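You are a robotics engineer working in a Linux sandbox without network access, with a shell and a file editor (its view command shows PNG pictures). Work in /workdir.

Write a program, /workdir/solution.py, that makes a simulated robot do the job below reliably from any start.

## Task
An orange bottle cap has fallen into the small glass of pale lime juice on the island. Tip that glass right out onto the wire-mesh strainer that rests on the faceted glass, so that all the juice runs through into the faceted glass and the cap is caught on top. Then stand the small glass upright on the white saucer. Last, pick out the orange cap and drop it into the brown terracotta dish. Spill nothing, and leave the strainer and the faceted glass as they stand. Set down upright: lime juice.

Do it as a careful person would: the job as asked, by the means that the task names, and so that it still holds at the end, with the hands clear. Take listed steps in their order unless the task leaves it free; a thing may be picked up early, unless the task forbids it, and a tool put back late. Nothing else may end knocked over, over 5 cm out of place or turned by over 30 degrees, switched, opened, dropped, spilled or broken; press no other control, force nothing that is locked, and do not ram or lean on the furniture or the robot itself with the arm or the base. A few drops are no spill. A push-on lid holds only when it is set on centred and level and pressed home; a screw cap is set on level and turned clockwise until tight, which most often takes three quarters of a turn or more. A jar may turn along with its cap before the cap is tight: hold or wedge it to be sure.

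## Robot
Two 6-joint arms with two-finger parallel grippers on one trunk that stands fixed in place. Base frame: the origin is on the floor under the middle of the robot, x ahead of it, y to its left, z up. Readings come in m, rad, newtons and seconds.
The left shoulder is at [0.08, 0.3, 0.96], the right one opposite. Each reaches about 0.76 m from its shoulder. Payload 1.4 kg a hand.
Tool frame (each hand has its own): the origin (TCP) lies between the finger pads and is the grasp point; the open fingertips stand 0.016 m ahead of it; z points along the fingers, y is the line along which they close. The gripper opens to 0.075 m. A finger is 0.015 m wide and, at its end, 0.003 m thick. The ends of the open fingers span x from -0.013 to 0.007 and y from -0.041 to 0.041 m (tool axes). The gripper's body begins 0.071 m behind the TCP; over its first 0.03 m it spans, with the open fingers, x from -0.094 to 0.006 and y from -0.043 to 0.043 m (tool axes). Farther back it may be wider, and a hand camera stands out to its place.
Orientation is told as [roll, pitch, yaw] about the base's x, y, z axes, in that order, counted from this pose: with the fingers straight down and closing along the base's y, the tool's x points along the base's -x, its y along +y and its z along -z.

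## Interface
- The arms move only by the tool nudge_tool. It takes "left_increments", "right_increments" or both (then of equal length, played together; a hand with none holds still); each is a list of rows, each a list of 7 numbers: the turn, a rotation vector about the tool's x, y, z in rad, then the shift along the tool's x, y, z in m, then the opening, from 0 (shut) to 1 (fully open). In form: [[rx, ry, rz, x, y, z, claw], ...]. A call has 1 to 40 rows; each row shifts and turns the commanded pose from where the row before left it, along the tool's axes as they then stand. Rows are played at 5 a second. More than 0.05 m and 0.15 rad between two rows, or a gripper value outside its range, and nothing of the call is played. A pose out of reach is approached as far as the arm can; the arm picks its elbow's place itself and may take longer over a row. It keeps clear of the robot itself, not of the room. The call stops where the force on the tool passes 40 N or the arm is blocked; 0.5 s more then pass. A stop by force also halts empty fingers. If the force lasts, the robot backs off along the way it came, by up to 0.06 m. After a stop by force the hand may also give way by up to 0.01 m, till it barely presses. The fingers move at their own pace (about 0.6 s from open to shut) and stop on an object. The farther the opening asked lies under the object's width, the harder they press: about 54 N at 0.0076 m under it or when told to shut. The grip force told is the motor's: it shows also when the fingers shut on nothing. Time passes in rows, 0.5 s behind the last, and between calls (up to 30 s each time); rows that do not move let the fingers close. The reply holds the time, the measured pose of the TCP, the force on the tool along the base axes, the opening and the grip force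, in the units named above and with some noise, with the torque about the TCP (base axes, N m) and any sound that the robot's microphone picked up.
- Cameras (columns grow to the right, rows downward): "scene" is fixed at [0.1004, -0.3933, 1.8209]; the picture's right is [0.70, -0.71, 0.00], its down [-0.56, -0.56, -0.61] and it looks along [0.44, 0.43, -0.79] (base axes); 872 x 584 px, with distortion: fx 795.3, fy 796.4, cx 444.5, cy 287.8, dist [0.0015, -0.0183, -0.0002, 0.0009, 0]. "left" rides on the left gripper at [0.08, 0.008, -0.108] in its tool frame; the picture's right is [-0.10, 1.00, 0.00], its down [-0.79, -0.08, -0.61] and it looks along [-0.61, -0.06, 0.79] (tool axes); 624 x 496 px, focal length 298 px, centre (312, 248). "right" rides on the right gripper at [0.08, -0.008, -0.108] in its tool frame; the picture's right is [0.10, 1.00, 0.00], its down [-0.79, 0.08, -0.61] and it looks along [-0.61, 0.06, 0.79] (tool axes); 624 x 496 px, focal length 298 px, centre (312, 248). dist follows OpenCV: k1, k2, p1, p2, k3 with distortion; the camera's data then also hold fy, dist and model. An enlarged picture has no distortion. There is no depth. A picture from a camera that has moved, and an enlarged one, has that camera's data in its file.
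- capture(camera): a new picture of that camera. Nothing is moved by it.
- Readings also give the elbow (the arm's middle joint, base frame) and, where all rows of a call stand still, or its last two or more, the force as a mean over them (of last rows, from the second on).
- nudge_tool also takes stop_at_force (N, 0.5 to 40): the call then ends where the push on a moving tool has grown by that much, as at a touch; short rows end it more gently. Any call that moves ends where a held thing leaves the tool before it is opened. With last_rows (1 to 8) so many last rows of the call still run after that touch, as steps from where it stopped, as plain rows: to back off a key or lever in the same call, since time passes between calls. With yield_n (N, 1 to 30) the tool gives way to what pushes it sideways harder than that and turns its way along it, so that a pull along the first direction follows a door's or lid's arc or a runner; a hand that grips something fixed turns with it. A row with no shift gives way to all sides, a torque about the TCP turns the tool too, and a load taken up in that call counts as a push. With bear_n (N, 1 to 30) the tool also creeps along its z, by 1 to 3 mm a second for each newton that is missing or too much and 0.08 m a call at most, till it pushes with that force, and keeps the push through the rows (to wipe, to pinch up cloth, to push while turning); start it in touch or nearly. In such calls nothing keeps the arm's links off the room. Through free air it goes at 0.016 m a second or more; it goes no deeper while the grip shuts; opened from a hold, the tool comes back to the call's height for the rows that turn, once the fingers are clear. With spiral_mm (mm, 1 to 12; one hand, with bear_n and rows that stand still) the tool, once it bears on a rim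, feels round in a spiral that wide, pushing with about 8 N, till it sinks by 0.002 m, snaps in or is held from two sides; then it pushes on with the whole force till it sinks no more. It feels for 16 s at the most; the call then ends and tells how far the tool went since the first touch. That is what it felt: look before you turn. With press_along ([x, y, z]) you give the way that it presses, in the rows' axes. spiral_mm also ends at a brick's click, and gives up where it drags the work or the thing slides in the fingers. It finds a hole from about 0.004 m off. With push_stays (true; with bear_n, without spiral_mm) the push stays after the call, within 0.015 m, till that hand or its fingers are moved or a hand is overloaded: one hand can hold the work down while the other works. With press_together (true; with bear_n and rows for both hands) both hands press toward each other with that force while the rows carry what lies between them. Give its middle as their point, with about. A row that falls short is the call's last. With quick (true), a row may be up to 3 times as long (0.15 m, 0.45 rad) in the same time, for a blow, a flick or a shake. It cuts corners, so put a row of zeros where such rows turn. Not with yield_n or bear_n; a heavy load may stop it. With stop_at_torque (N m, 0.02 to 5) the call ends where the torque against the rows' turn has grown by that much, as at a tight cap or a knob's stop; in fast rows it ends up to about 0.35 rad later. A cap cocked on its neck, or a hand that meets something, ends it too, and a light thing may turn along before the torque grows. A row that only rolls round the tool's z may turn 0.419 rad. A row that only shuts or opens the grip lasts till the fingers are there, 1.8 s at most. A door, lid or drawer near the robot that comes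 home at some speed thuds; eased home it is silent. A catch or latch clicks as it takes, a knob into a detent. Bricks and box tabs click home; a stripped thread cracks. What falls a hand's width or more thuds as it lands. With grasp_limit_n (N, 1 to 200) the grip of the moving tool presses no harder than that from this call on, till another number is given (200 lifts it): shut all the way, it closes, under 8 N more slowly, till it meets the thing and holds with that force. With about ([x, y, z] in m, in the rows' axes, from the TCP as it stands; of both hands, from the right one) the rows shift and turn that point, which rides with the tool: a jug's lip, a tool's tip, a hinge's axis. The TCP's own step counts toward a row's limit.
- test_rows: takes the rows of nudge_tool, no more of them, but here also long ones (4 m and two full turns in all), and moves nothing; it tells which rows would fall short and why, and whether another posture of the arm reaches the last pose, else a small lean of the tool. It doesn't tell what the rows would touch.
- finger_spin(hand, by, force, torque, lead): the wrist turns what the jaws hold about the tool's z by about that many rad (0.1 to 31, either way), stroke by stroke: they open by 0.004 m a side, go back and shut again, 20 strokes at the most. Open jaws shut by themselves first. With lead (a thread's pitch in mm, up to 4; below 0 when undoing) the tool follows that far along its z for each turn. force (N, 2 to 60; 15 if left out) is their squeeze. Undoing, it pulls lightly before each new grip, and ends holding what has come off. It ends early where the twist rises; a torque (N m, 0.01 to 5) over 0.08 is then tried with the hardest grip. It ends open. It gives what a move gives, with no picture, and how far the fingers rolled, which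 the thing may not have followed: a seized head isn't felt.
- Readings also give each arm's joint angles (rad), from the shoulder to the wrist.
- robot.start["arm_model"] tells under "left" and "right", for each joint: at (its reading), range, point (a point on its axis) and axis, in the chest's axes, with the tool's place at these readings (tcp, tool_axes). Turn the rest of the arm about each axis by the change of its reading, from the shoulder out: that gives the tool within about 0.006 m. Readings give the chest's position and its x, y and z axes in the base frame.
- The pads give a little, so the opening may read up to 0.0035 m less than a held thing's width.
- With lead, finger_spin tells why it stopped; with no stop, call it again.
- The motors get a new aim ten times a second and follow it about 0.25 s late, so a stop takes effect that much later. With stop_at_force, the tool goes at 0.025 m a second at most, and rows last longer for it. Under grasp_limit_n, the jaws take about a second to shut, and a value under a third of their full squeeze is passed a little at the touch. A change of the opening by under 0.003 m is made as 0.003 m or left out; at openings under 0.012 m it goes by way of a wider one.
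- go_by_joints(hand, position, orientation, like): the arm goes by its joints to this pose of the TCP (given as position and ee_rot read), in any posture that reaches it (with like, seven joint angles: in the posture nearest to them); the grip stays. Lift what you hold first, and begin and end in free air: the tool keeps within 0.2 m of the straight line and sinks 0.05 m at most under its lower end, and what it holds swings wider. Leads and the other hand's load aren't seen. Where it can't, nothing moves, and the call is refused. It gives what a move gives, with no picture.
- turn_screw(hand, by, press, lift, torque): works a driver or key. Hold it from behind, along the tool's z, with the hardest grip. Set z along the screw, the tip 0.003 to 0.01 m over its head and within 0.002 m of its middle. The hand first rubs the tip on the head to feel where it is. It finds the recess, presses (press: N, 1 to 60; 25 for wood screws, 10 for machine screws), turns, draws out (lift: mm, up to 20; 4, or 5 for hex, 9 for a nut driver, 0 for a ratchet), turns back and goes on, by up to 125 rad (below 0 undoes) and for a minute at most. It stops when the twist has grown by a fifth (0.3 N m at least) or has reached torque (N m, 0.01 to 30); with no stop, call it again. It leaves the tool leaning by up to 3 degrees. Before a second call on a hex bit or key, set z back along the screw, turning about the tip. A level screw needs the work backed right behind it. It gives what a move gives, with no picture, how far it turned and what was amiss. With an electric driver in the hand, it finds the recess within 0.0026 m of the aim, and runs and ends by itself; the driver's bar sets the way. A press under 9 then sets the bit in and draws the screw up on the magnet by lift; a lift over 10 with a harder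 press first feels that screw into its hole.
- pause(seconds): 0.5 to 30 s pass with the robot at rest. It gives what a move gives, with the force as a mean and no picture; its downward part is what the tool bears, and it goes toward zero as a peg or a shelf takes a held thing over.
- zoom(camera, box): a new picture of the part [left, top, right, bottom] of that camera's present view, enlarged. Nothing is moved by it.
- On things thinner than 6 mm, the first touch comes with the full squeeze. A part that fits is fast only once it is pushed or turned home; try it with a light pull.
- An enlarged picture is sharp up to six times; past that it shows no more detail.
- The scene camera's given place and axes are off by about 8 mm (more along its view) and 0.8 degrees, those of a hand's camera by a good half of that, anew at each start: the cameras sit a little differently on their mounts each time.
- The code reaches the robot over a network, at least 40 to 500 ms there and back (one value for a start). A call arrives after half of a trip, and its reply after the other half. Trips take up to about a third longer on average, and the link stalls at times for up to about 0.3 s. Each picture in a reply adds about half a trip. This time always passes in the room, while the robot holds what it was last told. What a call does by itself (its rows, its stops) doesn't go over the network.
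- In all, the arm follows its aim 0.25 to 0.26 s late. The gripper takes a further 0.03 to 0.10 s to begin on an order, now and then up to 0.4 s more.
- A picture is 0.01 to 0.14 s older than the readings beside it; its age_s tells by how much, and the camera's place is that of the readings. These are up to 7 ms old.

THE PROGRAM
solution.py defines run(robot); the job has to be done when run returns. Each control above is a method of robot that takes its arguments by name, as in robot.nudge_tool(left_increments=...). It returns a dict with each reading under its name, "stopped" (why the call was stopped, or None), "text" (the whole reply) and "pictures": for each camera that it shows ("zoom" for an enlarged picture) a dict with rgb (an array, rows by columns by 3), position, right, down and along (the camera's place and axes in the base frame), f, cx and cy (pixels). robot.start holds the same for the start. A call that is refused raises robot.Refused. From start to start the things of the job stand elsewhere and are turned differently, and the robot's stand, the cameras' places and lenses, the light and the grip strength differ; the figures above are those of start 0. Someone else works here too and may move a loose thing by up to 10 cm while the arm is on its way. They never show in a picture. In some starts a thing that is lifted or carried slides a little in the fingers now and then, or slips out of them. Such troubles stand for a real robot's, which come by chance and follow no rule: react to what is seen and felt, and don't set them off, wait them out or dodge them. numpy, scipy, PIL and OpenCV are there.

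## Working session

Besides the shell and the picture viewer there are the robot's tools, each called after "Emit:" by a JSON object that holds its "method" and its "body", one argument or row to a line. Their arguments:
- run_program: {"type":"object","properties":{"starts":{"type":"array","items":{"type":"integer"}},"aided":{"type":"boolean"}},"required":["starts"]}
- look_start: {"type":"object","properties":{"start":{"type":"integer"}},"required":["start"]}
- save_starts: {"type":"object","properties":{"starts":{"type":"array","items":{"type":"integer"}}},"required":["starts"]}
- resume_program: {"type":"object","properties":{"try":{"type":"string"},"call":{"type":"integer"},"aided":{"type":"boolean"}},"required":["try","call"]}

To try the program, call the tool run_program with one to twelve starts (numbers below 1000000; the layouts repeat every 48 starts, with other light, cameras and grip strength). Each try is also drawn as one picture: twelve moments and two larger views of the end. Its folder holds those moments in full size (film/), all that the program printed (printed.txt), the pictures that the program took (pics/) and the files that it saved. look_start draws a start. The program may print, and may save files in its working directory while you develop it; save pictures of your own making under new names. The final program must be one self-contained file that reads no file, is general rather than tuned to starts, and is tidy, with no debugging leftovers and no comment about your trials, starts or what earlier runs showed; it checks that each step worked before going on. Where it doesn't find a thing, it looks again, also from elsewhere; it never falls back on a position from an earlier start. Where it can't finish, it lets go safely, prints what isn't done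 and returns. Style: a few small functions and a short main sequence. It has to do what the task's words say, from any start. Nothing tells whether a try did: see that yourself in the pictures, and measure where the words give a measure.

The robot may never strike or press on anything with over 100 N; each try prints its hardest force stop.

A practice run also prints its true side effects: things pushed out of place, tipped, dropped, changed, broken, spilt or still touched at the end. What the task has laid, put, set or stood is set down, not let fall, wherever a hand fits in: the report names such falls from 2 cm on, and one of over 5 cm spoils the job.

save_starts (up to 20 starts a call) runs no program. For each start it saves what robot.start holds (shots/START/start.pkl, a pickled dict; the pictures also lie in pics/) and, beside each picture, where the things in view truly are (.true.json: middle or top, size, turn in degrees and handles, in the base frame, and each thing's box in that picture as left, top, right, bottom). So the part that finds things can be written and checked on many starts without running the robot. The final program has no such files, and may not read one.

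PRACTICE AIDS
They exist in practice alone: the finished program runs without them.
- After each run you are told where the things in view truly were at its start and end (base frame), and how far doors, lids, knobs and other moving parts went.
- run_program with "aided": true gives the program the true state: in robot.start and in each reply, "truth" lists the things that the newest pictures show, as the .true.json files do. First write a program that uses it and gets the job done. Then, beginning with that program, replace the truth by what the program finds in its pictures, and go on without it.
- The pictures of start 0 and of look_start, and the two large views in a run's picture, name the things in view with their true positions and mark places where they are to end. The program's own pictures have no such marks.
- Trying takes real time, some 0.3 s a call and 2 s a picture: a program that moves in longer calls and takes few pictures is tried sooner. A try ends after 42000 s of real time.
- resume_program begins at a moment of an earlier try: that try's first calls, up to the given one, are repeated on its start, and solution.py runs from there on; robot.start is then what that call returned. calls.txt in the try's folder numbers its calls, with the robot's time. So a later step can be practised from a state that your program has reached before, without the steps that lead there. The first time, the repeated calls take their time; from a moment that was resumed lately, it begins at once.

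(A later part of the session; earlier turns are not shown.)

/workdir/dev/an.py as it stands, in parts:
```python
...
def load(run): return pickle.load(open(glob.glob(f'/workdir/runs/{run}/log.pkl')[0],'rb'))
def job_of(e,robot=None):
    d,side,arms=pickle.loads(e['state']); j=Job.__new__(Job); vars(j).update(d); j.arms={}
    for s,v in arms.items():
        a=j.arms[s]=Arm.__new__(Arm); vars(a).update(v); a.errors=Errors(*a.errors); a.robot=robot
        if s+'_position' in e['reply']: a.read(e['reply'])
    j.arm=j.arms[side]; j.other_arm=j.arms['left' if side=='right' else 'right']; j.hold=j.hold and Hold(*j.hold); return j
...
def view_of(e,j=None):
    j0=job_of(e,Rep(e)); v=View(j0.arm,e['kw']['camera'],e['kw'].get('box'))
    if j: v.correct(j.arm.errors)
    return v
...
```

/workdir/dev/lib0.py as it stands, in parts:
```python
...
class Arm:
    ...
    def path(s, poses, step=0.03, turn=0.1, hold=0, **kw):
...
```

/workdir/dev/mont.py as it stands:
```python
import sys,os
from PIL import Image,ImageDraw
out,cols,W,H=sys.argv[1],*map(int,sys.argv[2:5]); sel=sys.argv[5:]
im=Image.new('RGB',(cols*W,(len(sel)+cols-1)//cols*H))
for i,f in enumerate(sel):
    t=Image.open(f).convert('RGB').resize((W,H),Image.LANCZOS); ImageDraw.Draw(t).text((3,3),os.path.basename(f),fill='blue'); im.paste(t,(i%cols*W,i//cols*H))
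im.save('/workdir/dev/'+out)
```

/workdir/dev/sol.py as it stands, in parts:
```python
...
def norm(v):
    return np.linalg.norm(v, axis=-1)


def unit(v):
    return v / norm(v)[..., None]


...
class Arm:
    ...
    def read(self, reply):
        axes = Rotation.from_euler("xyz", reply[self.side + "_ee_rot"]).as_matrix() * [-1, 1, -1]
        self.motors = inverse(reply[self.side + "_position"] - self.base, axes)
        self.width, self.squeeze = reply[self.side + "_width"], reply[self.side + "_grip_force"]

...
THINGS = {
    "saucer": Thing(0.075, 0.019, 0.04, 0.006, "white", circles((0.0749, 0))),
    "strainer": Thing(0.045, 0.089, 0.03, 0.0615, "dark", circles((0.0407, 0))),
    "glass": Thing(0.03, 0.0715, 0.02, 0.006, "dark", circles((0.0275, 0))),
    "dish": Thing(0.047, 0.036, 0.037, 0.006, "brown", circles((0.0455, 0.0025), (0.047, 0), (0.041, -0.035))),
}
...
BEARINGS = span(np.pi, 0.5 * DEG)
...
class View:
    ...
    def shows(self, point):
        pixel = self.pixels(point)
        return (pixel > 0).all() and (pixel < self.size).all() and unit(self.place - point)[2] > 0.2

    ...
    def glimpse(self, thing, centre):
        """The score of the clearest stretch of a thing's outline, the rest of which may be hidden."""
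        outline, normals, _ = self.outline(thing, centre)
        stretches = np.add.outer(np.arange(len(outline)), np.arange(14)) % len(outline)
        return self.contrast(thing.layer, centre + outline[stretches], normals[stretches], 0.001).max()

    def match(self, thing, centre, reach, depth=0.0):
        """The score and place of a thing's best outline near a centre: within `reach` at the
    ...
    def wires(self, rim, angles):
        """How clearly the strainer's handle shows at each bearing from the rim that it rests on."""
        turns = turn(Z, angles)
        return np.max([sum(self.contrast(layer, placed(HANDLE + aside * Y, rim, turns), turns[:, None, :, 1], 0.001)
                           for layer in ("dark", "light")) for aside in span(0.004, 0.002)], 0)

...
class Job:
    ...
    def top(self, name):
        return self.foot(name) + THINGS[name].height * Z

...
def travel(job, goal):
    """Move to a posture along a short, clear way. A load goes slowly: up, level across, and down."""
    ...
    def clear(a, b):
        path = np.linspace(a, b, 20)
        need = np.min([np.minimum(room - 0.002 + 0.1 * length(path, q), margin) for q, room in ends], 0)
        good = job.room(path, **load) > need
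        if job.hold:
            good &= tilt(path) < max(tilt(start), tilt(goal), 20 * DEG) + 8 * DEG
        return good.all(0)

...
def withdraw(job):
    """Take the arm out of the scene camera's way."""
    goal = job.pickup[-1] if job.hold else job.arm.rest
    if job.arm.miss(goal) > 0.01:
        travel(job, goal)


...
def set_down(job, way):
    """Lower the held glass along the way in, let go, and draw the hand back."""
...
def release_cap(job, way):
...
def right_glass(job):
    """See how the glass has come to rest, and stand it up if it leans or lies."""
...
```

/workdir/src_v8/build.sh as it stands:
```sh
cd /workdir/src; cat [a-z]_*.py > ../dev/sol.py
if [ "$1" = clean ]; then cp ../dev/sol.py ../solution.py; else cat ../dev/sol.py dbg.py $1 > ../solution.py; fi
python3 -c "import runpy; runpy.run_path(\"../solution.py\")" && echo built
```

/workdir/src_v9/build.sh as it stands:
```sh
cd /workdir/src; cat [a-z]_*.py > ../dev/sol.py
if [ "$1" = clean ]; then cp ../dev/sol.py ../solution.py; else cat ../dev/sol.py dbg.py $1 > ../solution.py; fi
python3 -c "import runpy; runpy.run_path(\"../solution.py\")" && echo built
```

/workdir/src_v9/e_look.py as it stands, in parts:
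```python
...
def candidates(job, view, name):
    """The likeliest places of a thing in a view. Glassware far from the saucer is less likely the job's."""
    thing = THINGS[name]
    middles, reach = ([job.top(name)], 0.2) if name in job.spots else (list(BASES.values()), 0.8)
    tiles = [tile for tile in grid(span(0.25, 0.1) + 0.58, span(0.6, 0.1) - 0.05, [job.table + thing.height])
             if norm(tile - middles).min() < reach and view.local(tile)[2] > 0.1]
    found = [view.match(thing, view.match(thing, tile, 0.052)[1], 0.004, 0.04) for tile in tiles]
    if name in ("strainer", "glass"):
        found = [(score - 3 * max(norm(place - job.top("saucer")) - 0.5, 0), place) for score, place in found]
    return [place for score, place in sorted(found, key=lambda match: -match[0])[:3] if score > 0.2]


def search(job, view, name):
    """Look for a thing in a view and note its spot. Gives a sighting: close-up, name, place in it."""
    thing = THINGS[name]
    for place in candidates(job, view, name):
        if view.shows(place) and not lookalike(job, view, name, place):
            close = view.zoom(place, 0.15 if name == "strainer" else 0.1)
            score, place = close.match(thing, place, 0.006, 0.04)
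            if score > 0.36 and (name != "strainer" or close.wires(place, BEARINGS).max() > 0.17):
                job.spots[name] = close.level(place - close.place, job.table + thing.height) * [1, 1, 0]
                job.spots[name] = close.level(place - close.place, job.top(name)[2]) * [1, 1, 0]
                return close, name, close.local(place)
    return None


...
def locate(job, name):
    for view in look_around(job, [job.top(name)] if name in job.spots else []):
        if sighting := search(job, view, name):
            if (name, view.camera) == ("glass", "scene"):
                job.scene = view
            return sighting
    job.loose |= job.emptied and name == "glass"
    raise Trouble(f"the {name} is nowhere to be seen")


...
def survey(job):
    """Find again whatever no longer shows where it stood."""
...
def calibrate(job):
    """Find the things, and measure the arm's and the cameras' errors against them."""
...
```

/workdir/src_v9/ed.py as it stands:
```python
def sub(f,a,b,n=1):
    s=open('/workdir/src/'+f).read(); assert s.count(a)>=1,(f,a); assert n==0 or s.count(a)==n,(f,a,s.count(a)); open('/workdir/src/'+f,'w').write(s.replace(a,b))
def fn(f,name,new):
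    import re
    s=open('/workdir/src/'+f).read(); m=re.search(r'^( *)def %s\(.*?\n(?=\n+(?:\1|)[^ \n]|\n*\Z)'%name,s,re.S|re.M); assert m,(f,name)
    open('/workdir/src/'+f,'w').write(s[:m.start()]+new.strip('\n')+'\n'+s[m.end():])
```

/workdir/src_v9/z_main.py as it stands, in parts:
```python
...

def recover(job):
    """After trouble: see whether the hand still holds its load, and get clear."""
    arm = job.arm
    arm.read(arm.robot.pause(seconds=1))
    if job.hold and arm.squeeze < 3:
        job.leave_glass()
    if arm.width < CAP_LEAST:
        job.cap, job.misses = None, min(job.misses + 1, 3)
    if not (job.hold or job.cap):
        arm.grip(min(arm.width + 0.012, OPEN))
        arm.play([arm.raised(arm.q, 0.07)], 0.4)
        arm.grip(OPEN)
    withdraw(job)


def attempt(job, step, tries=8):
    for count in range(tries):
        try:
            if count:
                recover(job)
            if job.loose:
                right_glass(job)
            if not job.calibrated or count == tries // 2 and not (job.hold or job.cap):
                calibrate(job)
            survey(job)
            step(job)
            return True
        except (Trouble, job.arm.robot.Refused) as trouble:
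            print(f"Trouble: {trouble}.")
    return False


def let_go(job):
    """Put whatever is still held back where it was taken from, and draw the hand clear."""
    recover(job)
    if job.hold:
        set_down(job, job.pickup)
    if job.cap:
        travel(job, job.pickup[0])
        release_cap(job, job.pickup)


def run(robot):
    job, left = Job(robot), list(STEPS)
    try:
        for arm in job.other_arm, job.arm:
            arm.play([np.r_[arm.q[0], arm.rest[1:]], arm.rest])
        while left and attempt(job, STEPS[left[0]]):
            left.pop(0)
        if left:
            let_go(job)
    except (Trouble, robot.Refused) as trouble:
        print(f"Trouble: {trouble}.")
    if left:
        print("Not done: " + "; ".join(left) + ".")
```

```bash
cd /workdir/src && cat b_arm.py h_fallen.py dbg.py; cat ../dev/an.py ../dev/pv.py; ls /workdir; ls /workdir/runs* | tail -20
```

```text
# ------------------------------------------------------------------ the arms

BASES = {"left": np.array([0.06, 0.3, 0.96]), "right": np.array([0.06, -0.3, 0.96])}
SHOULDER, UPPER, FORE, BEND, LINK, HAND, CRANK = 0.02, 0.264, 0.2522, 0.2402, 0.0738, 0.1667, 0.044
LOWEST = np.array([-1.4, -1.3, 0.5, -1.4, -1.35, -2.0])
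HIGHEST = np.array([1.4, 1.9, 2.92, 1.4, 1.35, 2.0])
FRICTION = np.array([0.0033, 0.011, 0.006, 0.0055, 0.0035, 0.004])
BACKLASH = np.array([0.002, 0, 0, 0, 0.001, 0.002])
SAG = np.array([0, 0.008, 0.004, 0.005, 0, 0])
OPEN = 0.075
# A finger from its tip to its root, in tool axes: z, the x of its sloping edge, its thickness.
FINGER = [(0.015, -0.006, 0.003), (0.007, -0.012, 0.004), (0.0, -0.018, 0.006), (-0.006, -0.024, 0.0075),
          (-0.012, -0.03, 0.009), (-0.018, -0.036, 0.011), (-0.024, -0.042, 0.013), (-0.035, -0.053, 0.018),
          (-0.05, -0.094, 0.025), (-0.068, -0.094, 0.026)]

# What the readings get wrong, and how large each part tends to be.
Errors = namedtuple("Errors", "joints stand hand_shift hand_turn scene_shift scene_turn")
USUAL_ERRORS = Errors(np.array([0.7, 1, 1, 3, 1.5, 2.5]) * DEG, np.array([0.005, 0.005, 0.001]),
                      np.full(3, 0.005), np.full(3, 0.006), np.full(3, 0.015), np.full(3, 0.012))
NO_ERRORS = Errors(*(0 * part for part in USUAL_ERRORS))


def forward(q):
    """TCP, tool axes, elbow, wrist and wrist axes for joint angles, from the arm's base."""
    q = np.moveaxis(q, -1, 0)
    plane = turn(Z, q[0])
    elbow = SHOULDER * plane[..., 0] + UPPER * (plane @ turn(Y, q[1]))[..., 2]
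    wrist = elbow + FORE * (plane @ turn(Y, q[1] + q[2] - BEND))[..., 2]
    link = plane @ turn(Y, q[1] + q[2] + q[3])
    axes = link @ turn(X, q[4]) @ turn(Z, q[5])
    return wrist + LINK * link[..., 2] + axes @ [CRANK, 0, HAND], axes, elbow, wrist, link


def inverse(position, axes):
    knuckle = position - axes @ [CRANK, 0, HAND]
    swing = bearing(knuckle)
    local = turn(Z, -swing) @ axes
    slope = np.arctan2(-local[..., 2, 2], local[..., 0, 2]) + np.pi / 2
    rest = turn(Y, -slope) @ local
    out = norm(knuckle[..., :2]) - SHOULDER - LINK * np.sin(slope)
    up = knuckle[..., 2] - LINK * np.cos(slope)
    fold = np.arccos(np.clip((out**2 + up**2 - UPPER**2 - FORE**2) / (2 * UPPER * FORE), -1, 1))
    lean = np.arctan2(out, up) - np.arctan2(FORE * np.sin(fold), UPPER + FORE * np.cos(fold))
    return np.stack([swing, lean, fold + BEND, slope - lean - fold - BEND,
                     np.arctan2(-rest[..., 1, 2], rest[..., 2, 2]),
                     np.arctan2(-rest[..., 0, 1], rest[..., 0, 0])], -1)


def tool_pose(q, base, errors):
    position, axes = forward(q)[:2]
    stand = turn(errors.stand)
    return base + position @ stand.T, stand @ axes


def hand_balls():
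    """The shut hand and its camera as balls in tool axes: x, y, z, radius, and the side it opens to."""
    fingers = [(x, side * thick, z, 0, side) for z, edge, thick in FINGER
               for x in np.linspace(edge, 0.006, int(-edge / 0.014) + 2) for side in (-1, 1)]
    palm = grid(np.linspace(-0.09, 0.002, 5), span(0.04, 0.02), [-0.076], [0.012], [0])
    wrist = grid([-CRANK], [0], [-0.11, -0.14, -0.17], [0.033], [0])
    stalk = grid(np.linspace(0, 0.065, 5), [0], [-0.12], [0.008], [0])
    return np.vstack([fingers, palm, wrist, stalk, (-0.084, 0, -0.1, 0.012, 0), (0.087, 0, -0.118, 0.02, 0)])


class Arm:
    """One arm, steered by its true joint angles: the readings plus the calibrated errors."""

    def __init__(self, robot, side):
        self.robot, self.side, self.base = robot, side, BASES[side]
        self.errors = NO_ERRORS
        self.rest = np.array([np.sign(self.base[1]), -0.35, 1.6, 1.25, 0, 0])
        self.heading = np.zeros(6)  # the way each joint was last driven, from -1 to 1
        self.slack = np.zeros(6)    # where each motor stands in its backlash, from -1 to 1
        self.lag = np.zeros(6)      # how far the joints have fallen behind their commands
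        self.opening = OPEN
        self.read(robot.start)

    def read(self, reply):
        axes = Rotation.from_euler("xyz", reply[self.side + "_ee_rot"]).as_matrix() * [-1, 1, -1]
        self.motors = inverse(reply[self.side + "_position"] - self.base, axes)
        self.width, self.squeeze = reply[self.side + "_width"], reply[self.side + "_grip_force"]

    @property
    def q(self):
        slopes = np.cumsum(self.motors) - self.motors[0]
        return self.motors + self.errors.joints + SAG * np.sin(slopes) - BACKLASH * self.slack

    def pose(self, q=None):
        return tool_pose(self.q if q is None else q, self.base, self.errors)

    def solve(self, position, axes):
        stand = turn(self.errors.stand)
        return inverse((position - self.base) @ stand, stand.T @ axes)

    def leeway(self, q):
        """How far the joints are from their limits; below zero a pose is out of reach."""
        motors = q - self.errors.joints
        return np.minimum(motors - LOWEST, HIGHEST - motors).min(-1)

    def play(self, waypoints, speed=1.0):
        """Move the joints evenly through the waypoints, driving them past their friction."""
        path = [self.q]
        for q in waypoints:
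            position, axes = forward(np.linspace(path[-1], q, 21))[:2]
            turns = Rotation.from_matrix(axes[:-1].swapaxes(1, 2) @ axes[1:]).magnitude()
            rows = 20 / speed * max(norm(np.diff(position, axis=0)).max() / 0.03, turns.max() / 0.1)
            path += list(np.linspace(path[-1], q, int(rows) + 2)[1:])
        path = np.array(path) + self.motors - self.q
        headings = [self.heading]
        for step in np.diff(path, axis=0):
            headings.append(np.clip(headings[-1] + step / 0.0015, -1, 1))
        self.heading = headings[-1]
        position, axes = forward(path + FRICTION * headings)[:2]
        turns = Rotation.from_matrix(axes[:-1].swapaxes(1, 2) @ axes[1:]).as_rotvec()
        self.send(np.c_[turns, np.einsum("nij,ni->nj", axes[:-1], np.diff(position, axis=0))])
        self.lag = self.lag + path[-1] - self.motors
        for step in np.diff([*path[:-1], self.motors], axis=0):
            self.slack = np.clip(self.slack + step / BACKLASH.max(), -1, 1)

    def send(self, rows, **options):
        rows = np.c_[rows, np.full(len(rows), self.opening / OPEN)].tolist()
        for first in range(0, len(rows), 40):
            reply = self.robot.nudge_tool(**{self.side + "_increments": rows[first:first + 40]}, **options)
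            self.read(reply)
            if reply["stopped"]:
                raise Trouble(reply["stopped"])

    def follow(self, waypoints, speed):
        """Go on from the first waypoint, making up half of the lag at each of the others."""
        for last, q in zip(waypoints, waypoints[1:]):
            self.play([q + (self.q - last) / 2], speed)

    def miss(self, q):
        return norm(self.pose(q)[0] - self.pose()[0])

    def settle(self, q, within=0.0015, tries=5):
        for _ in range(tries):
            if self.miss(q) > within:
                self.play([self.q + (q - self.q) * np.clip(self.miss(q) / 0.01, 0.55, 1)], 0.4)

    def lower(self, start, q):
        """Sink gently to a posture, and ease off again if something holds the hand up."""
        before = self.lag
        self.follow([start, q], 0.17)
        if self.miss(q) < 0.007:
            self.settle(q, tries=2)
        if self.miss(q) > 0.0025 and self.miss(self.q + self.lag - before) > 0.007:
            self.play([self.q - 0.7 * (self.lag - before)], 0.3)

    def raised(self, q, height):
        """A posture lifted from the shoulder alone, which is in reach even at full stretch."""
        return q - np.eye(6)[1] * height / norm(forward(q)[0][:2])

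    def grip(self, opening, force=200):
        self.opening = opening
        self.send(np.zeros((3, 6)), grasp_limit_n=force)


# ------------------------------------------------------------------ a fallen glass

BELLY = 0.031  # the height at which the glass is widest
GLASS_SIDE = np.array([(np.interp(z, [0, BELLY, 0.0725], [0.023, 0.029, 0.027]), 0, z)
                       for z in np.linspace(0, 0.072, 13)])
GLASS_LINES = np.vstack([GLASS_SIDE, GLASS_RIM, GLASS_SIDE[::-1] * [-1, 1, 1], circles((-0.021, 0.006), count=24)])


def spot_fallen(job):
    """Roughly where the glass has come to rest: where the scene shows new detail, or else where it fell."""
    withdraw(job)
    view, fell = View(job.arm, "scene"), job.foot("glass") + BELLY * Z
    before, now = (abs(cv2.GaussianBlur(image, (0, 0), 0.8) - cv2.GaussianBlur(image, (0, 0), 2))
                   for image in (job.scene.layers["light"], view.layers["light"]))
    news = cv2.GaussianBlur(np.clip(now - 2 * cv2.dilate(before, None), 0, 0.3), (0, 0), 0.02 * view.scale(fell))
    cv2.circle(news, view.pixels(job.floor("strainer")).astype(int), int(0.06 * view.scale(fell)), 0, cv2.FILLED)
    places = job.spots["glass"] + grid(span(0.25, 0.004), span(0.25, 0.004), [job.table + 0.05])
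    news = cv2.remap(news, view.pixels(places)[None], None, cv2.INTER_LINEAR)[0]
    return places[news.argmax()] if news.max() > 0.02 else fell


def fit_glass(job, views, guess):
    """The middle of the glass's belly and its axes, fitted to the lines of its rim, sides and foot."""
    def pose(x):
        up = np.interp(norm(x[..., :2] - job.spots["saucer"][:2]), [0.02, 0.06, 0.1], [0.036, 0.042, 0.03])
        return np.stack([x[..., 0], x[..., 1], job.table + up], -1), turn(Z, x[..., 3]) @ turn(Y, x[..., 2])

    def worth(x):
        middle, axes = pose(x)
        axis, scores = axes[..., 2], []
        for view, grain in zip(views, grains):
            side = unit(np.cross(axis, middle - view.place))
            lines = placed(GLASS_LINES - BELLY * Z, middle, np.stack([side, np.cross(axis, side), axis], -1))
            pixels = view.pixels(lines)
            seen, steps = cv2.remap(grain, pixels, None, cv2.INTER_LINEAR), np.gradient(pixels, axis=1)
            along = seen[..., 0] * np.cos(2 * bearing(steps)) + seen[..., 1] * np.sin(2 * bearing(steps))
            scores.append(np.average(along, 1, np.clip(norm(steps), 0.1, 0.006 * view.scale(guess))))
        return np.mean(scores, 0)

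    grains = [view.grain(guess, 0.002) for view in views]
    groups = (grid(*(guess[:2, None] + span(0.054, 0.003)), [tilt], [toward])
              for tilt, toward in [(0, 0), *grid([18 * DEG], BEARINGS[::60]), *grid([85 * DEG], BEARINGS[::20])])
    starts = np.array([group[worth(group).argmax()] for group in groups])
    starts = [optimise(worth, x, [0.003, 0.003, 0.1, 0.1])[1] for x in starts[np.argsort(-worth(starts))[:10]]]
    grains = [view.grain(guess, 0.0006) for view in views]
    return pose(max((optimise(worth, x, [0.002, 0.002, 0.05, 0.05]) for x in starts), key=lambda fit: fit[0])[1])


def way_down(arm, q):
    """Postures down to a given one with the glass midway between the fingers, and last a lifted one."""
    goal, closing = arm.pose(q)[0], arm.pose(q)[1][:, 1]
    position, axes = arm.pose(np.array([arm.raised(q, 0.08), arm.raised(q, 0.04)]))
    return [*arm.solve(position - np.outer((position - goal) @ closing, closing), axes), q, arm.raised(q, 0.03)]


def plan_rescue(job, middle, glass):
    """A deep hold across the fallen glass, as like the usual one as may be, and the way to it."""
    tries = grid(span(np.pi, 3 * DEG), BELLY + np.r_[-20:30:8] / 1000, [-0.006, 0, 0.006], span(np.pi, 6 * DEG))
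    pitch, height, ahead, spin = tries.T
    axes = glass @ aim(pitch, spin)
    offset = np.c_[-ahead * np.cos(spin), -ahead * np.sin(spin), height - BELLY] @ glass.T
    q = job.arm.solve(middle + offset, axes)
    cost = abs(pitch - HOLDS[0].pitch) + abs(axes[:, 2, 1]) + 200 * norm(offset + 0.005 * Z)
    reached = np.flatnonzero(job.arm.leeway(q) > 0)
    if not len(reached) or (room := job.room(q[reached], ignore=["glass"])).max() < 0:
        raise Trouble("the fallen glass is out of reach")
    best = reached[np.argmax(np.minimum(room, 0.007) - 0.001 * cost[reached])]
    return Hold(*tries[best, :3]), way_down(job.arm, q[best])


def plan_righting(job):
    """The way to leave the held glass so nearly upright that it stands or, failing that,
    lying near the arm with its mouth turned away, where it can be taken better."""
    arm, (foot, held) = job.arm, glass_in_hand(job.hold)
    toward, spin = grid(span(np.pi, 10 * DEG), span(np.pi, 6 * DEG)).T
    for tilt in np.array([0, 8, 16, 24, 78]) * DEG:
        axes = turn(Z, toward) @ turn(Y, tilt) @ turn(Z, spin) @ held.T
        for place in free_places(job, arm.base) - 0.02 * job.edge[1]:
            q = arm.solve(place + GLASS_SIDE[0, 0] * np.sin(tilt) * Z - axes @ foot, axes)
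            order = np.argsort(-np.cos(toward - bearing(place - arm.base)) + 0.1 * abs(axes[:, 2, 1]))
            q = q[order][arm.leeway(q[order]) > 0]
            if len(q):
                for posture in q[(job.room(q) > 0.006) & (job.room(q, job.hold) > -0.003)]:
                    return way_down(arm, posture)
    return job.pickup


def right_glass(job):
    """See how the glass has come to rest, and stand it up if it leans or lies."""
    for _ in range(4):
        if not job.hold:
            guess = spot_fallen(job)
            middle, axes = fit_glass(job, close_ups(job, guess, 0.1), guess)
            job.spots["glass"], job.loose = middle * [1, 1, 0], axes[2, 2] < np.cos(10 * DEG)
            if not job.loose:
                return
            hold, way = plan_rescue(job, middle, axes)
            travel(job, way[0])
            take_glass(job, hold, way)
        way = plan_righting(job)
        travel(job, way[-1])
        set_down(job, way)
    raise Trouble("the glass will not stand up")




# ======== dev only
import pickle, traceback, time, sys
np.set_printoptions(precision=1, suppress=True, linewidth=200)
LOG=[]; TR={}; JOB=[]; OUT=open('dbg.txt','w'); NCALL=[0,0.0]
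def P(*a): print('[%d %.0fs]'%tuple(NCALL),*a,file=OUT,flush=True)
def plain(o): return {a:tuple(b) if isinstance(b,tuple) else b for a,b in vars(o).items() if a not in('arm','arms','other_arm','scene','robot')}
class Proxy:
    def __init__(s,r): s._r=r; TR.update({x['name']:x for x in r.start.get('truth') or []})
    def __getattr__(s,n):
        f=getattr(s._r,n)
        if n in('start','Refused'): return f
        def g(**k):
            r=f(**k); NCALL[0]+=1; NCALL[1]=r.get('t',NCALL[1]); T={x['name']:x for x in r.get('truth') or []}; TR.update(T)
            j=JOB[0]; st=[fr.name for fr in traceback.extract_stack() if fr.name not in('w','g','run','<module>','send','__init__')][-4:]
            extra=[l for l in r['text'].split('\n') if not l.startswith(('left','right','chest','t:')) and 'so far' not in l and 'stopped in' not in l]
            if n=='nudge_tool' and (r['stopped'] or extra): P('REPLY',r['stopped'],extra,st)
            LOG.append(dict(n=NCALL[0],call=n,kw=k,t=NCALL[1],truth=T,stack=st,reply={a:b for a,b in r.items() if a not in('truth','text')},
              state=pickle.dumps((plain(j),j.arm.side,{k_:plain(m) for k_,m in j.arms.items()}))))
            return r
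        return g
_init=Job.__init__
def init(s,r): JOB.append(s); _init(s,r); s.arms={'left':s.other_arm,'right':s.arm}
Job.__init__=init
def wrap(name,show=lambda r,*a,**k:r):
    f=globals()[name]
    def w(*a,**k):
        t=time.process_time()
        try: r=f(*a,**k)
        except Trouble as e: P(name,'TROUBLE',e); raise
        try: P(name,*[x for x in a if isinstance(x,str)],show(r,*a,**k))
        except Exception as e: P(name,'dbg',repr(e))
        return r
    globals()[name]=w
def capinfo(c,j):
    o='at %s axis %d el %d'%((c.middle-j.foot('strainer'))*1e3,bearing(c.axis)/DEG%180,np.arcsin(abs(c.axis[2]))/DEG)
    if 'bottle cap' in TR: t=TR['bottle cap']; o+=' true %s axis %d tilt %d'%((np.array(t['centre'])-TR['faceted glass']['centre']+0.045*Z)*1e3,(t['yaw']+90)%180,t['tilt'])
    return o
def pininfo(p,j,c):
    R=j.arm.pose(p.q)[1]; return '%s margin %.1f w %.1f held %s pitch %d tilt %d skew %d'%(j.arm.side,p.margin*1e3,p.width*1e3,p.held.middle*1e3,np.arcsin(-R[2,2])/DEG,np.arcsin(R[2,1])/DEG,np.arccos(abs(R[:,1]@c.axis))/DEG)
def holdinfo(h,j):
    f,A=glass_in_hand(h); p,R=j.arm.pose(); g=TR.get('lime juice glass'); o='%d %.0f %.0f (was %d %.0f) fit %s %d'%(h.pitch/DEG,h.height*1e3,h.ahead*1e3,j.hold.pitch/DEG,j.hold.height*1e3,((f+0.036*A[:,2])*1e3).round()[[0,2]],np.arccos(R[2]@A[:,2])/DEG)
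    if g: o+=' true %s %d'%(((np.array(g['centre'])-TR['faceted glass']['centre']+0.045*Z+j.foot('strainer')-p)@R*1e3).round()[[0,2]],g['tilt'])
    return o
def fallinfo(r,*a):
    j=JOB[0]; o='tilt %d toward %d'%(np.arccos(r[1][2,2])/DEG,bearing(r[1][:,2])/DEG); g=TR.get('lime juice glass')
    if g: c=np.array(g['centre'])-TR['faceted glass']['centre']+0.045*Z+j.foot('strainer'); o+=' true tilt %d err %s guess err %s'%(g['tilt'],(r[0]+0.005*r[1][:,2]-c)*1e3,(a[2]-c)*1e3)
    return o
def rightinfo(w,j):
    p,R=j.arm.pose(w[-2]); a=R@glass_in_hand(j.hold)[1][:,2]; return 'at %s tilt %d toward %d'%(p*1e3,np.arccos(min(a[2],1))/DEG,bearing(a)/DEG)
for n_,s_ in dict(fit_glass=fallinfo,plan_righting=rightinfo,gauge_hold=holdinfo,still_there=None,take_glass=lambda r,j,*a,**k:(round(j.hold.pitch/DEG),j.arm.width),set_down=None,put_aside=None,strain_juice=None,stand_on_saucer=None,pour_rank=None,recover=None,
  hand_over=None,take_cap=lambda r,j:j.arm.width,release_cap=None,measure_cap=lambda r,j,*a:capinfo(r,j),plan_pinch=pininfo,spot_cap=lambda r,j,*a:(r-j.foot('strainer'))*1e3,
  search=lambda r,*a:bool(r),adjust=lambda r,j,s,*a:(len(s),float(abs(r).max().round(1)),float(r.std().round(2))),
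  calibrate=lambda r,j:(j.arm.side,str(np.concatenate(j.arm.errors)*1000),'%.4f edge %.3f %d hdl %d'%(j.table,j.spots['glass']@j.edge[1]-j.edge[0],bearing(j.edge[1])/DEG,j.handle/DEG))).items():
    if n_ in globals(): wrap(n_,*([s_] if s_ else []))
for k_,f_ in STEPS.items(): STEPS[k_]=globals()[f_.__name__]
_run=run
def run(robot):
    try: _run(Proxy(robot))
    except Exception: P('CRASH',' '.join(traceback.format_exc().split())[-330:]); print('CRASH',traceback.format_exc().strip().split('\n')[-1])
    pickle.dump(LOG,open('log.pkl','wb'))
import sys,pickle,glob
from sol import *
np.set_printoptions(precision=1, suppress=True, linewidth=200)
def load(run): return pickle.load(open(glob.glob(f'/workdir/runs/{run}/log.pkl')[0],'rb'))
def job_of(e,robot=None):
    d,side,arms=pickle.loads(e['state']); j=Job.__new__(Job); vars(j).update(d); j.arms={}
    for s,v in arms.items():
        a=j.arms[s]=Arm.__new__(Arm); vars(a).update(v); a.errors=Errors(*a.errors); a.robot=robot
        if s+'_position' in e['reply']: a.read(e['reply'])
    j.arm=j.arms[side]; j.other_arm=j.arms['left' if side=='right' else 'right']; j.hold=j.hold and Hold(*j.hold); return j
class Rep:
    def __init__(s,e): s.e=e
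    def capture(s,**k): return s.e['reply']
    zoom=capture
def view_of(e,j=None):
    j0=job_of(e,Rep(e)); v=View(j0.arm,e['kw']['camera'],e['kw'].get('box'))
    if j: v.correct(j.arm.errors)
    return v
def trace(run,a=0,b=9999):
    L=load(run); TR={}
    for i,e in enumerate(L):
        TR.update(e['truth']); j=job_of(e)
        if not a<=e['n']<=b or e['call'] in('capture','zoom') or 'strainer' not in j.spots or 'faceted glass' not in TR: continue
        if i+1<len(L): j.arm.slack=job_of(L[i+1]).arm.slack
        F=np.array(TR['faceted glass']['centre'])-0.045*Z; p,R=j.arm.pose(); T=e['truth']; o='%d %.0fs %s w%.1f'%(e['n'],e['t'],'/'.join(x[:6] for x in e['stack'][-2:]),j.arm.width*1e3)
        if 'lime juice glass' in T:
            g=T['lime juice glass']; o+=' G %s tilt %d'%(((g['centre']-F)*1e3).round().astype(int),g['tilt'])
            if j.hold:
                f,A=glass_in_hand(j.hold); c=p+R@(f+0.036*A[:,2])-j.foot('strainer')
                o+=' err %s %d'%(((g['centre']-F-c)*1e3).round().astype(int),g['tilt']-round(np.arccos(R[2]@A[:,2])/DEG))
        if 'bottle cap' in T: o+=' cap %s %d'%(((T['bottle cap']['centre']-F)*1e3).round().astype(int),T['bottle cap']['tilt'])
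        print(o)
if __name__=='__main__': trace(sys.argv[1],*map(int,sys.argv[2:]))
# views from saved pictures
from an import *
import json,os
from PIL import Image
S0=pickle.load(open('/workdir/shots/20/start.pkl','rb'))
def picview(f):
    d=json.load(open(f[:-4]+'.json')); d['rgb']=np.array(Image.open(f).convert('RGB'))
    R=type('R',(),{'start':S0,'capture':lambda s,**k:{'pictures':{'scene':d}}})()
    return View(Arm(R,'right'),'scene')
TRUE={}
for s in sorted(map(int,os.listdir('/workdir/shots'))):
    for t in json.load(open(f'/workdir/shots/{s}/pics/000_scene.true.json'))['things']: TRUE.setdefault(s%48,{}).setdefault(t['name'],np.array(t.get('centre',[0,0,0])))
TN={'dish':'terracotta dish','saucer':'saucer','strainer':'faceted glass','glass':'lime juice glass'}
def firsts():
    F={int(s):f'/workdir/shots/{s}/pics/000_scene.png' for s in os.listdir('/workdir/shots')}
    for f in sorted(glob.glob('/workdir/runs/0[2-9]*/pics/004_scene.png')):
        if int(f[14:17])>=25 and os.path.exists(f.replace('004_scene','012_scene')): F[int(f.split('start')[1].split('/')[0])]=f
    return F
dev
pics
runs
shots
solution.py
solution_051.py
solution_053.py
src
src_v1
src_v2
src_v3
src_v4
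src_v5
src_v6
src_v7
src_v8
src_v9
start0
058_start1054
058_start1055
058_start1056
058_start1057
059_start1047
059_start1051
060_start1047
061_start1047
062_start1058
062_start1059
062_start1060
062_start1061
062_start1062
062_start1063
062_start1064
062_start1065
062_start1066
062_start1067
062_start1068
062_start1069
```

```bash
cd /workdir/runs/062_start1060 && cat dbg.txt | cut -c1-170 | head -60; ls pics | head -100 | tr '\n' ' '
```

```text
[4 8s] search saucer True
[6 8s] search strainer True
[8 8s] search glass True
[10 8s] search dish True
[13 29s] adjust (6, 0.7, 0.21)
[13 29s] adjust (6, 0.7, 0.21)
[16 37s] adjust (9, 4.0, 0.73)
[16 37s] adjust (10, 4.0, 0.82)
[19 44s] adjust (12, 4.0, 0.82)
[19 44s] adjust (13, 3.9, 0.79)
[21 49s] adjust (15, 3.9, 0.79)
[21 49s] adjust (15, 3.9, 0.79)
[24 56s] adjust (16, 4.0, 0.83)
[24 56s] adjust (16, 4.0, 0.83)
[26 62s] adjust (17, 4.0, 0.82)
[26 62s] adjust (17, 4.0, 0.82)
[26 62s] adjust (17, 4.0, 0.84)
[26 62s] adjust (17, 2.1, 0.65)
[26 62s] calibrate ('right', '[  6.8  10.4 -10.1  21.9  31.4 -28.6   1.   -2.5   0.    5.6   4.4  -9.1  -2.8  -4.1  -0.4  -6.3  -0.3  -6.6  -2.5  12.5  -4.6]', '0.9275 ed
[31 76s] pour_rank 0
[31 76s] pour_rank 0
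[31 76s] pour_rank 0
[37 86s] still_there glass True
[48 103s] take_glass (10, 0.0577)
[58 126s] still_there strainer True
[61 130s] gauge_hold 10 32 7 (was 10 33) fit [-5.  6.] 39 true [-5.  7.] 40
[78 186s] strain_juice None
[80 186s] search strainer False
[82 194s] search strainer False
[85 202s] recover None
[87 202s] search strainer False
[89 208s] search strainer False
[92 216s] recover None
[94 216s] search strainer False
[97 224s] search strainer False
[100 232s] recover None
[102 232s] search strainer False
[105 239s] search strainer False
[108 247s] recover None
[110 247s] search strainer False
[112 254s] search strainer False
[115 262s] recover None
[117 262s] search strainer False
[120 269s] search strainer False
[123 277s] recover None
[125 277s] search strainer False
[128 285s] search strainer False
[132 294s] recover None
[134 294s] search strainer False
[136 301s] search strainer False
[139 309s] recover None
[143 318s] set_down None
000_left.json 000_left.png 000_right.json 000_right.png 000_scene.json 000_scene.png 004_scene.json 004_scene.png 005_zoom.json 005_zoom.png 006_scene.json 006_scene.png 007_zoom.json 007_zoom.png 008_scene.json 008_scene.png 009_zoom.json 009_zoom.png 010_scene.json 010_scene.png 011_zoom.json 011_zoom.png 012_scene.json 012_scene.png 015_right.json 015_right.png 019_right.json 019_right.png 023_right.json 023_right.png 026_right.json 026_right.png 030_right.json 030_right.png 033_right.json 033_right.png 039_scene.json 039_scene.png 045_scene.json 045_scene.png 046_zoom.json 046_zoom.png 071_scene.json 071_scene.png 072_zoom.json 072_zoom.png 074_right.json 074_right.png 075_zoom.json 075_zoom.png 096_scene.json 096_scene.png 097_zoom.json 097_zoom.png 098_scene.json 098_scene.png 099_scene.json 099_scene.png 101_scene.json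 101_scene.png 105_scene.json 105_scene.png 106_scene.json 106_scene.png 108_scene.json 108_scene.png 112_scene.json 112_scene.png 113_scene.json 113_scene.png 116_scene.json 116_scene.png 120_scene.json 120_scene.png 121_scene.json 121_scene.png 124_scene.json 124_scene.png 128_scene.json 128_scene.png 129_scene.json 129_scene.png 131_scene.json 131_scene.png 135_scene.json 135_scene.png 136_scene.json 136_scene.png 139_scene.json 139_scene.png 143_scene.json 143_scene.png 144_scene.json 144_scene.png 147_scene.json 147_scene.png 152_scene.json 152_scene.png 153_scene.json 153_scene.png 
```

```bash
cd /workdir/dev && python mont.py /tmp/m.png 2 700 470 ../runs/062_start1060/pics/039_scene.png ../runs/062_start1060/pics/098_scene.png ../runs/062_start1060/pics/007_zoom.png ../runs/062_start1060/pics/097_zoom.png
```

```text
Traceback (most recent call last):
  File "/workdir/dev/mont.py", line 7, in <module>
    im.save('/workdir/dev/'+out)
    ~~~~~~~^^^^^^^^^^^^^^^^^^^^^
FileNotFoundError: [Errno 2] No such file or directory: '/workdir/dev//tmp/m.png'
```

View /tmp/m.png

```text
The path /tmp/m.png does not exist. Please provide a valid path.
```

```bash
cd /workdir/dev && python mont.py m.png 2 700 470 ../runs/062_start1060/pics/039_scene.png ../runs/062_start1060/pics/098_scene.png ../runs/062_start1060/pics/007_zoom.png ../runs/062_start1060/pics/097_zoom.png
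```

```text
(no output)
```

View /workdir/dev/m.png

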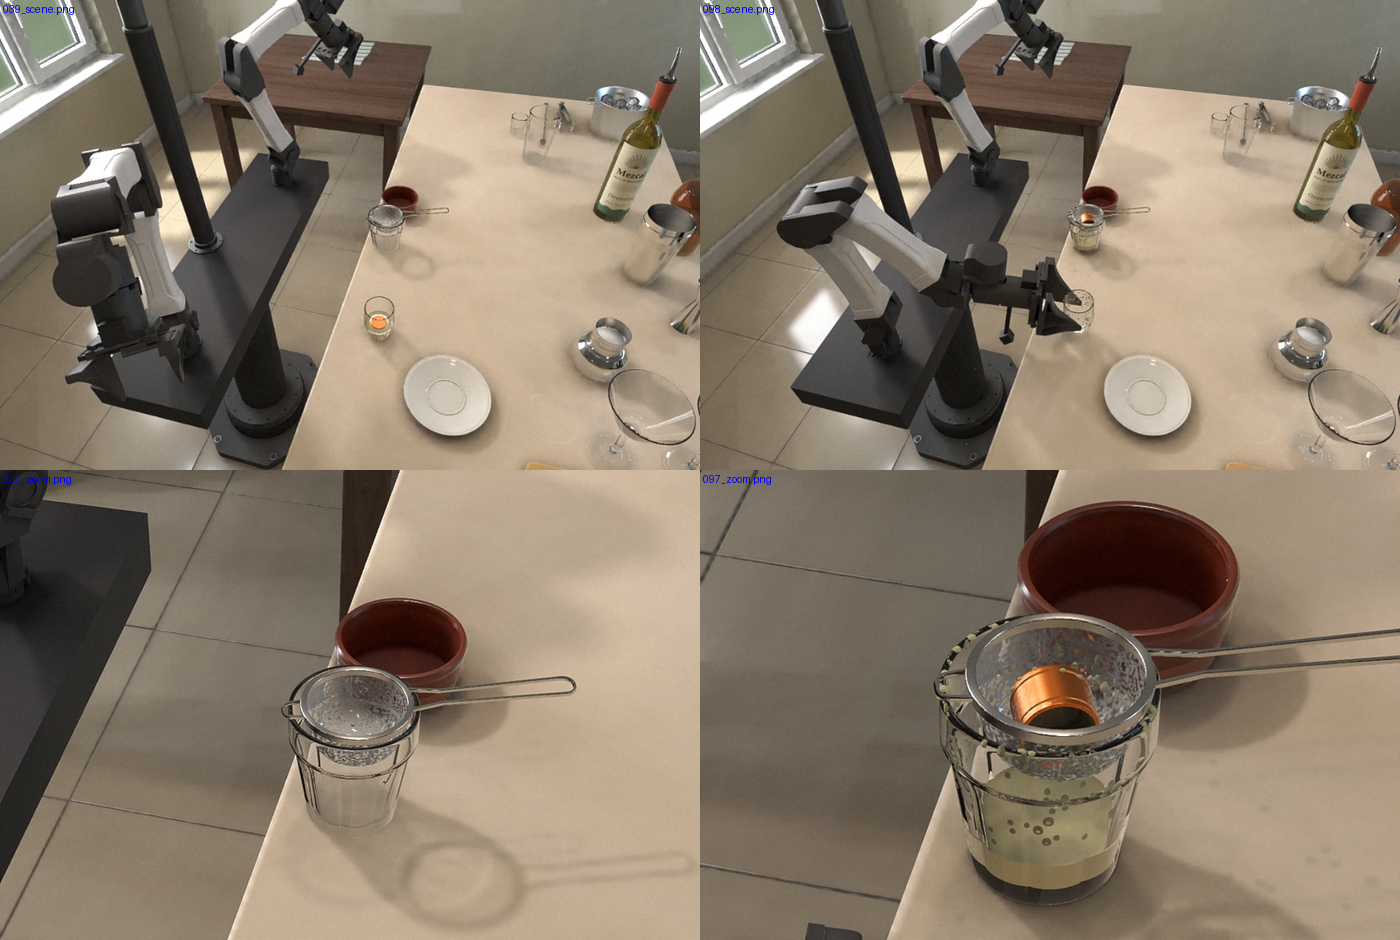

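```bash
cd /workdir/dev && cat > t1.py <<'E'
from an import *
import os
L=load('062_start1060')
for e in L:
    if e['call'] in('zoom','capture') and e['kw']['camera']=='scene' and 27<=e['n']<=84:
        j=job_of(e); v=view_of(e)
        if v.shows(j.top('strainer')):
            print(e['n'],e['call'],e['stack'],'%.2f'%v.match(THINGS['strainer'],j.top('strainer'),0.002,0.004)[0],'%.2f'%v.match(THINGS['strainer'],j.top('strainer'),0.006,0.04)[0],'%.2f'%v.glimpse(THINGS['strainer'],j.top('strainer')))
# distribution of survey scores, all recent runs
R={}
for d in sorted(glob.glob('/workdir/runs/0[4-6]*')):
    if not os.path.exists(d+'/log.pkl') or int(d[14:17])<44: continue
    try: L=load(d[14:])
    except Exception as x: continue
    lo={}
    for e in L:
        if e['call']=='capture' and e['stack'][-1]=='survey':
            try: j=job_of(e); v=view_of(e)
            except Exception: continue
            for n in j.spots: lo.setdefault(n,[]).append(v.match(THINGS[n],j.top(n),0.002,0.004)[0])
    if lo: print(d[14:],' | '.join(n[:3]+' '+' '.join('%d'%(100*s) for s in ss[:5]) for n,ss in lo.items() if n in('strainer','glass')))
E
timeout 550 python t1.py
```

```text
31 capture ['_run_module_as_main', '_run_code', 'attempt', 'survey'] 0.37 0.37 0.45
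36 capture ['tip_out', 'fetch_glass', 'approach', 'still_there'] 0.36 0.36 0.43
57 capture ['tip_out', 'poise', 'approach', 'still_there'] 0.15 0.15 0.33
58 zoom ['poise', 'approach', 'still_there', 'zoom'] 0.18 0.19 0.58
77 capture ['_run_module_as_main', '_run_code', 'attempt', 'strain_juice'] 0.19 0.19 0.28
78 zoom ['attempt', 'strain_juice', 'cap_near', 'zoom'] 0.28 0.28 0.45
79 capture ['_run_module_as_main', '_run_code', 'attempt', 'survey'] 0.19 0.19 0.29
80 capture ['attempt', 'survey', 'locate', 'look_around'] 0.19 0.18 0.29
82 capture ['attempt', 'survey', 'locate', 'look_around'] 0.19 0.19 0.29
047_start1009 str 60 | gla 71
048_start1000 str 60 54 55 55 55 | gla 65 63 63 68 69
048_start1005 str 57 44 | gla 51
048_start1007 str 54 44 46 46 46 | gla 49 32 44 40 55
048_start1008 str 61 48 49 48 48 | gla 68 63 65 63 64
048_start1009 str 68 54 54 55 54 | gla 67 69 71 41 71
048_start1010 str 70 60 60 60 60 | gla 63 65 73 64 72
049_start1005 str 58 49 50 50 50 | gla 51 29 53 42 62
049_start12 str 63 54 55 55 55 | gla 72 59 69 65 62
049_start20 str 50 50 50 50 50 | gla 54 7 15 15 6
049_start24 str 63 53 53 52 53 | gla 62 58 59 58 59
050_start1012 str 57 41 42 42 41 | gla 62 64 66 66
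050_start1013 str 48 35 35 35 | gla 60 52 54
050_start1014 str 62 36 37 38 | gla 65 67 67
050_start1015 str 58 54 55 55 | gla 57 61 65
050_start1016 str 55 46 47 43 | gla 57 54 55
050_start1017 str 52 44 43 43 | gla 57 61 61
050_start1018 str 47 33 33 38 | gla 55 51 50
050_start1019 str 55 47 48 45 | gla 58 44 44
050_start1020 str 44 35 36 37 | gla 52 50 49
050_start1021 str 63 39 39 45 | gla 69 67 67
052_start1025 str 53 41 41 41 35 | gla 55 60 66 66
052_start1029 str 63 59 59 60 | gla 62 67 67
052_start1033 str 64 62 63 61 | gla 65 71 71
057_start1043 str 63 58 58 40 | gla 62 66 66
059_start1047 str 61 50 51 55 | gla 61 57 56
059_start1051 str 52 45 46 45 | gla 55 55 56
060_start1047 str 53 | gla 52
061_start1047 str 51 53 | gla 0 52
062_start1058 str 60 60 46 47 47 | gla 60 59 62 62 62
062_start1059 str 61 63 64 64 | gla 63 66 66
062_start1060 str 36 19 19 19 19 | gla 59
062_start1061 str 50 38 39 39 40 | gla 50 60 61 62
062_start1062 str 48 35 36 36 | gla 55 66 66
062_start1063 str 49 49 42 43 45 | gla 51 53 50 51
062_start1064 str 58 49 50 38 | gla 52 43 43
062_start1065 str 55 47 50 53 | gla 62 60 59
062_start1066 str 57 53 53 51 | gla 63 63 63
062_start1067 str 58 49 49 49 | gla 57 62 65
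062_start1068 str 53 38 37 38 37 | gla 68 62 67 67
062_start1069 str 58 46 47 45 | gla 59 63 63
```

```bash
cd /workdir/src && cat > /tmp/e1.py <<'E'
from ed import *
sub('e_look.py','[:3] if score > 0.2]','[:3] if score > 0.12]')
sub('e_look.py','''    """Look for a thing in a view and note its spot. Gives a sighting: close-up, name, place in it."""
''','''    """Look for a thing in a view and note its spot. Just where it stood before, a faint outline will do.
    Gives a sighting: close-up, name, place in it."""
''')
sub('e_look.py','''            if score > 0.36 and (name != "strainer" or close.wires(place, BEARINGS).max() > 0.17):
''','''            if name in job.spots and not job.loose:
                score += 0.2 * (norm(np.cross(unit(place - close.place), job.top(name) - place)) < 0.003)
            if score > 0.36 and (name != "strainer" or close.wires(place, BEARINGS).max() > 0.17):
''')
sub('e_look.py','job.loose |= job.emptied and name == "glass"','job.loose |= job.calibrated and job.emptied and name == "glass"')
s=open('z_main.py').read()
a=s.index('def attempt'); b=s.index('def run(')
s=s[:a]+'''def let_go(job):
    """Put whatever is still held back where it was taken from, and draw the hand clear."""
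    if job.hold:
        set_down(job, job.pickup)
    if job.cap:
        travel(job, job.pickup[0])
        release_cap(job, job.pickup)
    withdraw(job)


def attempt(job, step, tries=8):
    """Try a step until it works. After half of the tries, start afresh with an empty hand."""
    for count in range(tries):
        try:
            if count:
                recover(job)
            if count == tries // 2:
                let_go(job)
            if job.loose:
                right_glass(job)
            if count == tries // 2 or not job.calibrated:
                calibrate(job)
            survey(job)
            step(job)
            return True
        except (Trouble, job.arm.robot.Refused) as trouble:
            print(f"Trouble: {trouble}.")
    return False


'''+s[b:].replace('''            let_go(job)
''','''            recover(job)
            let_go(job)
''')
open('z_main.py','w').write(s)
E
PYTHONPATH=. python /tmp/e1.py && sh build.sh && tail -18 z_main.py
```

```text
built
            print(f"Trouble: {trouble}.")
    return False


def run(robot):
    job, left = Job(robot), list(STEPS)
    try:
        for arm in job.other_arm, job.arm:
            arm.play([np.r_[arm.q[0], arm.rest[1:]], arm.rest])
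        while left and attempt(job, STEPS[left[0]]):
            left.pop(0)
        if left:
            recover(job)
            let_go(job)
    except (Trouble, robot.Refused) as trouble:
        print(f"Trouble: {trouble}.")
    if left:
        print("Not done: " + "; ".join(left) + ".")
```

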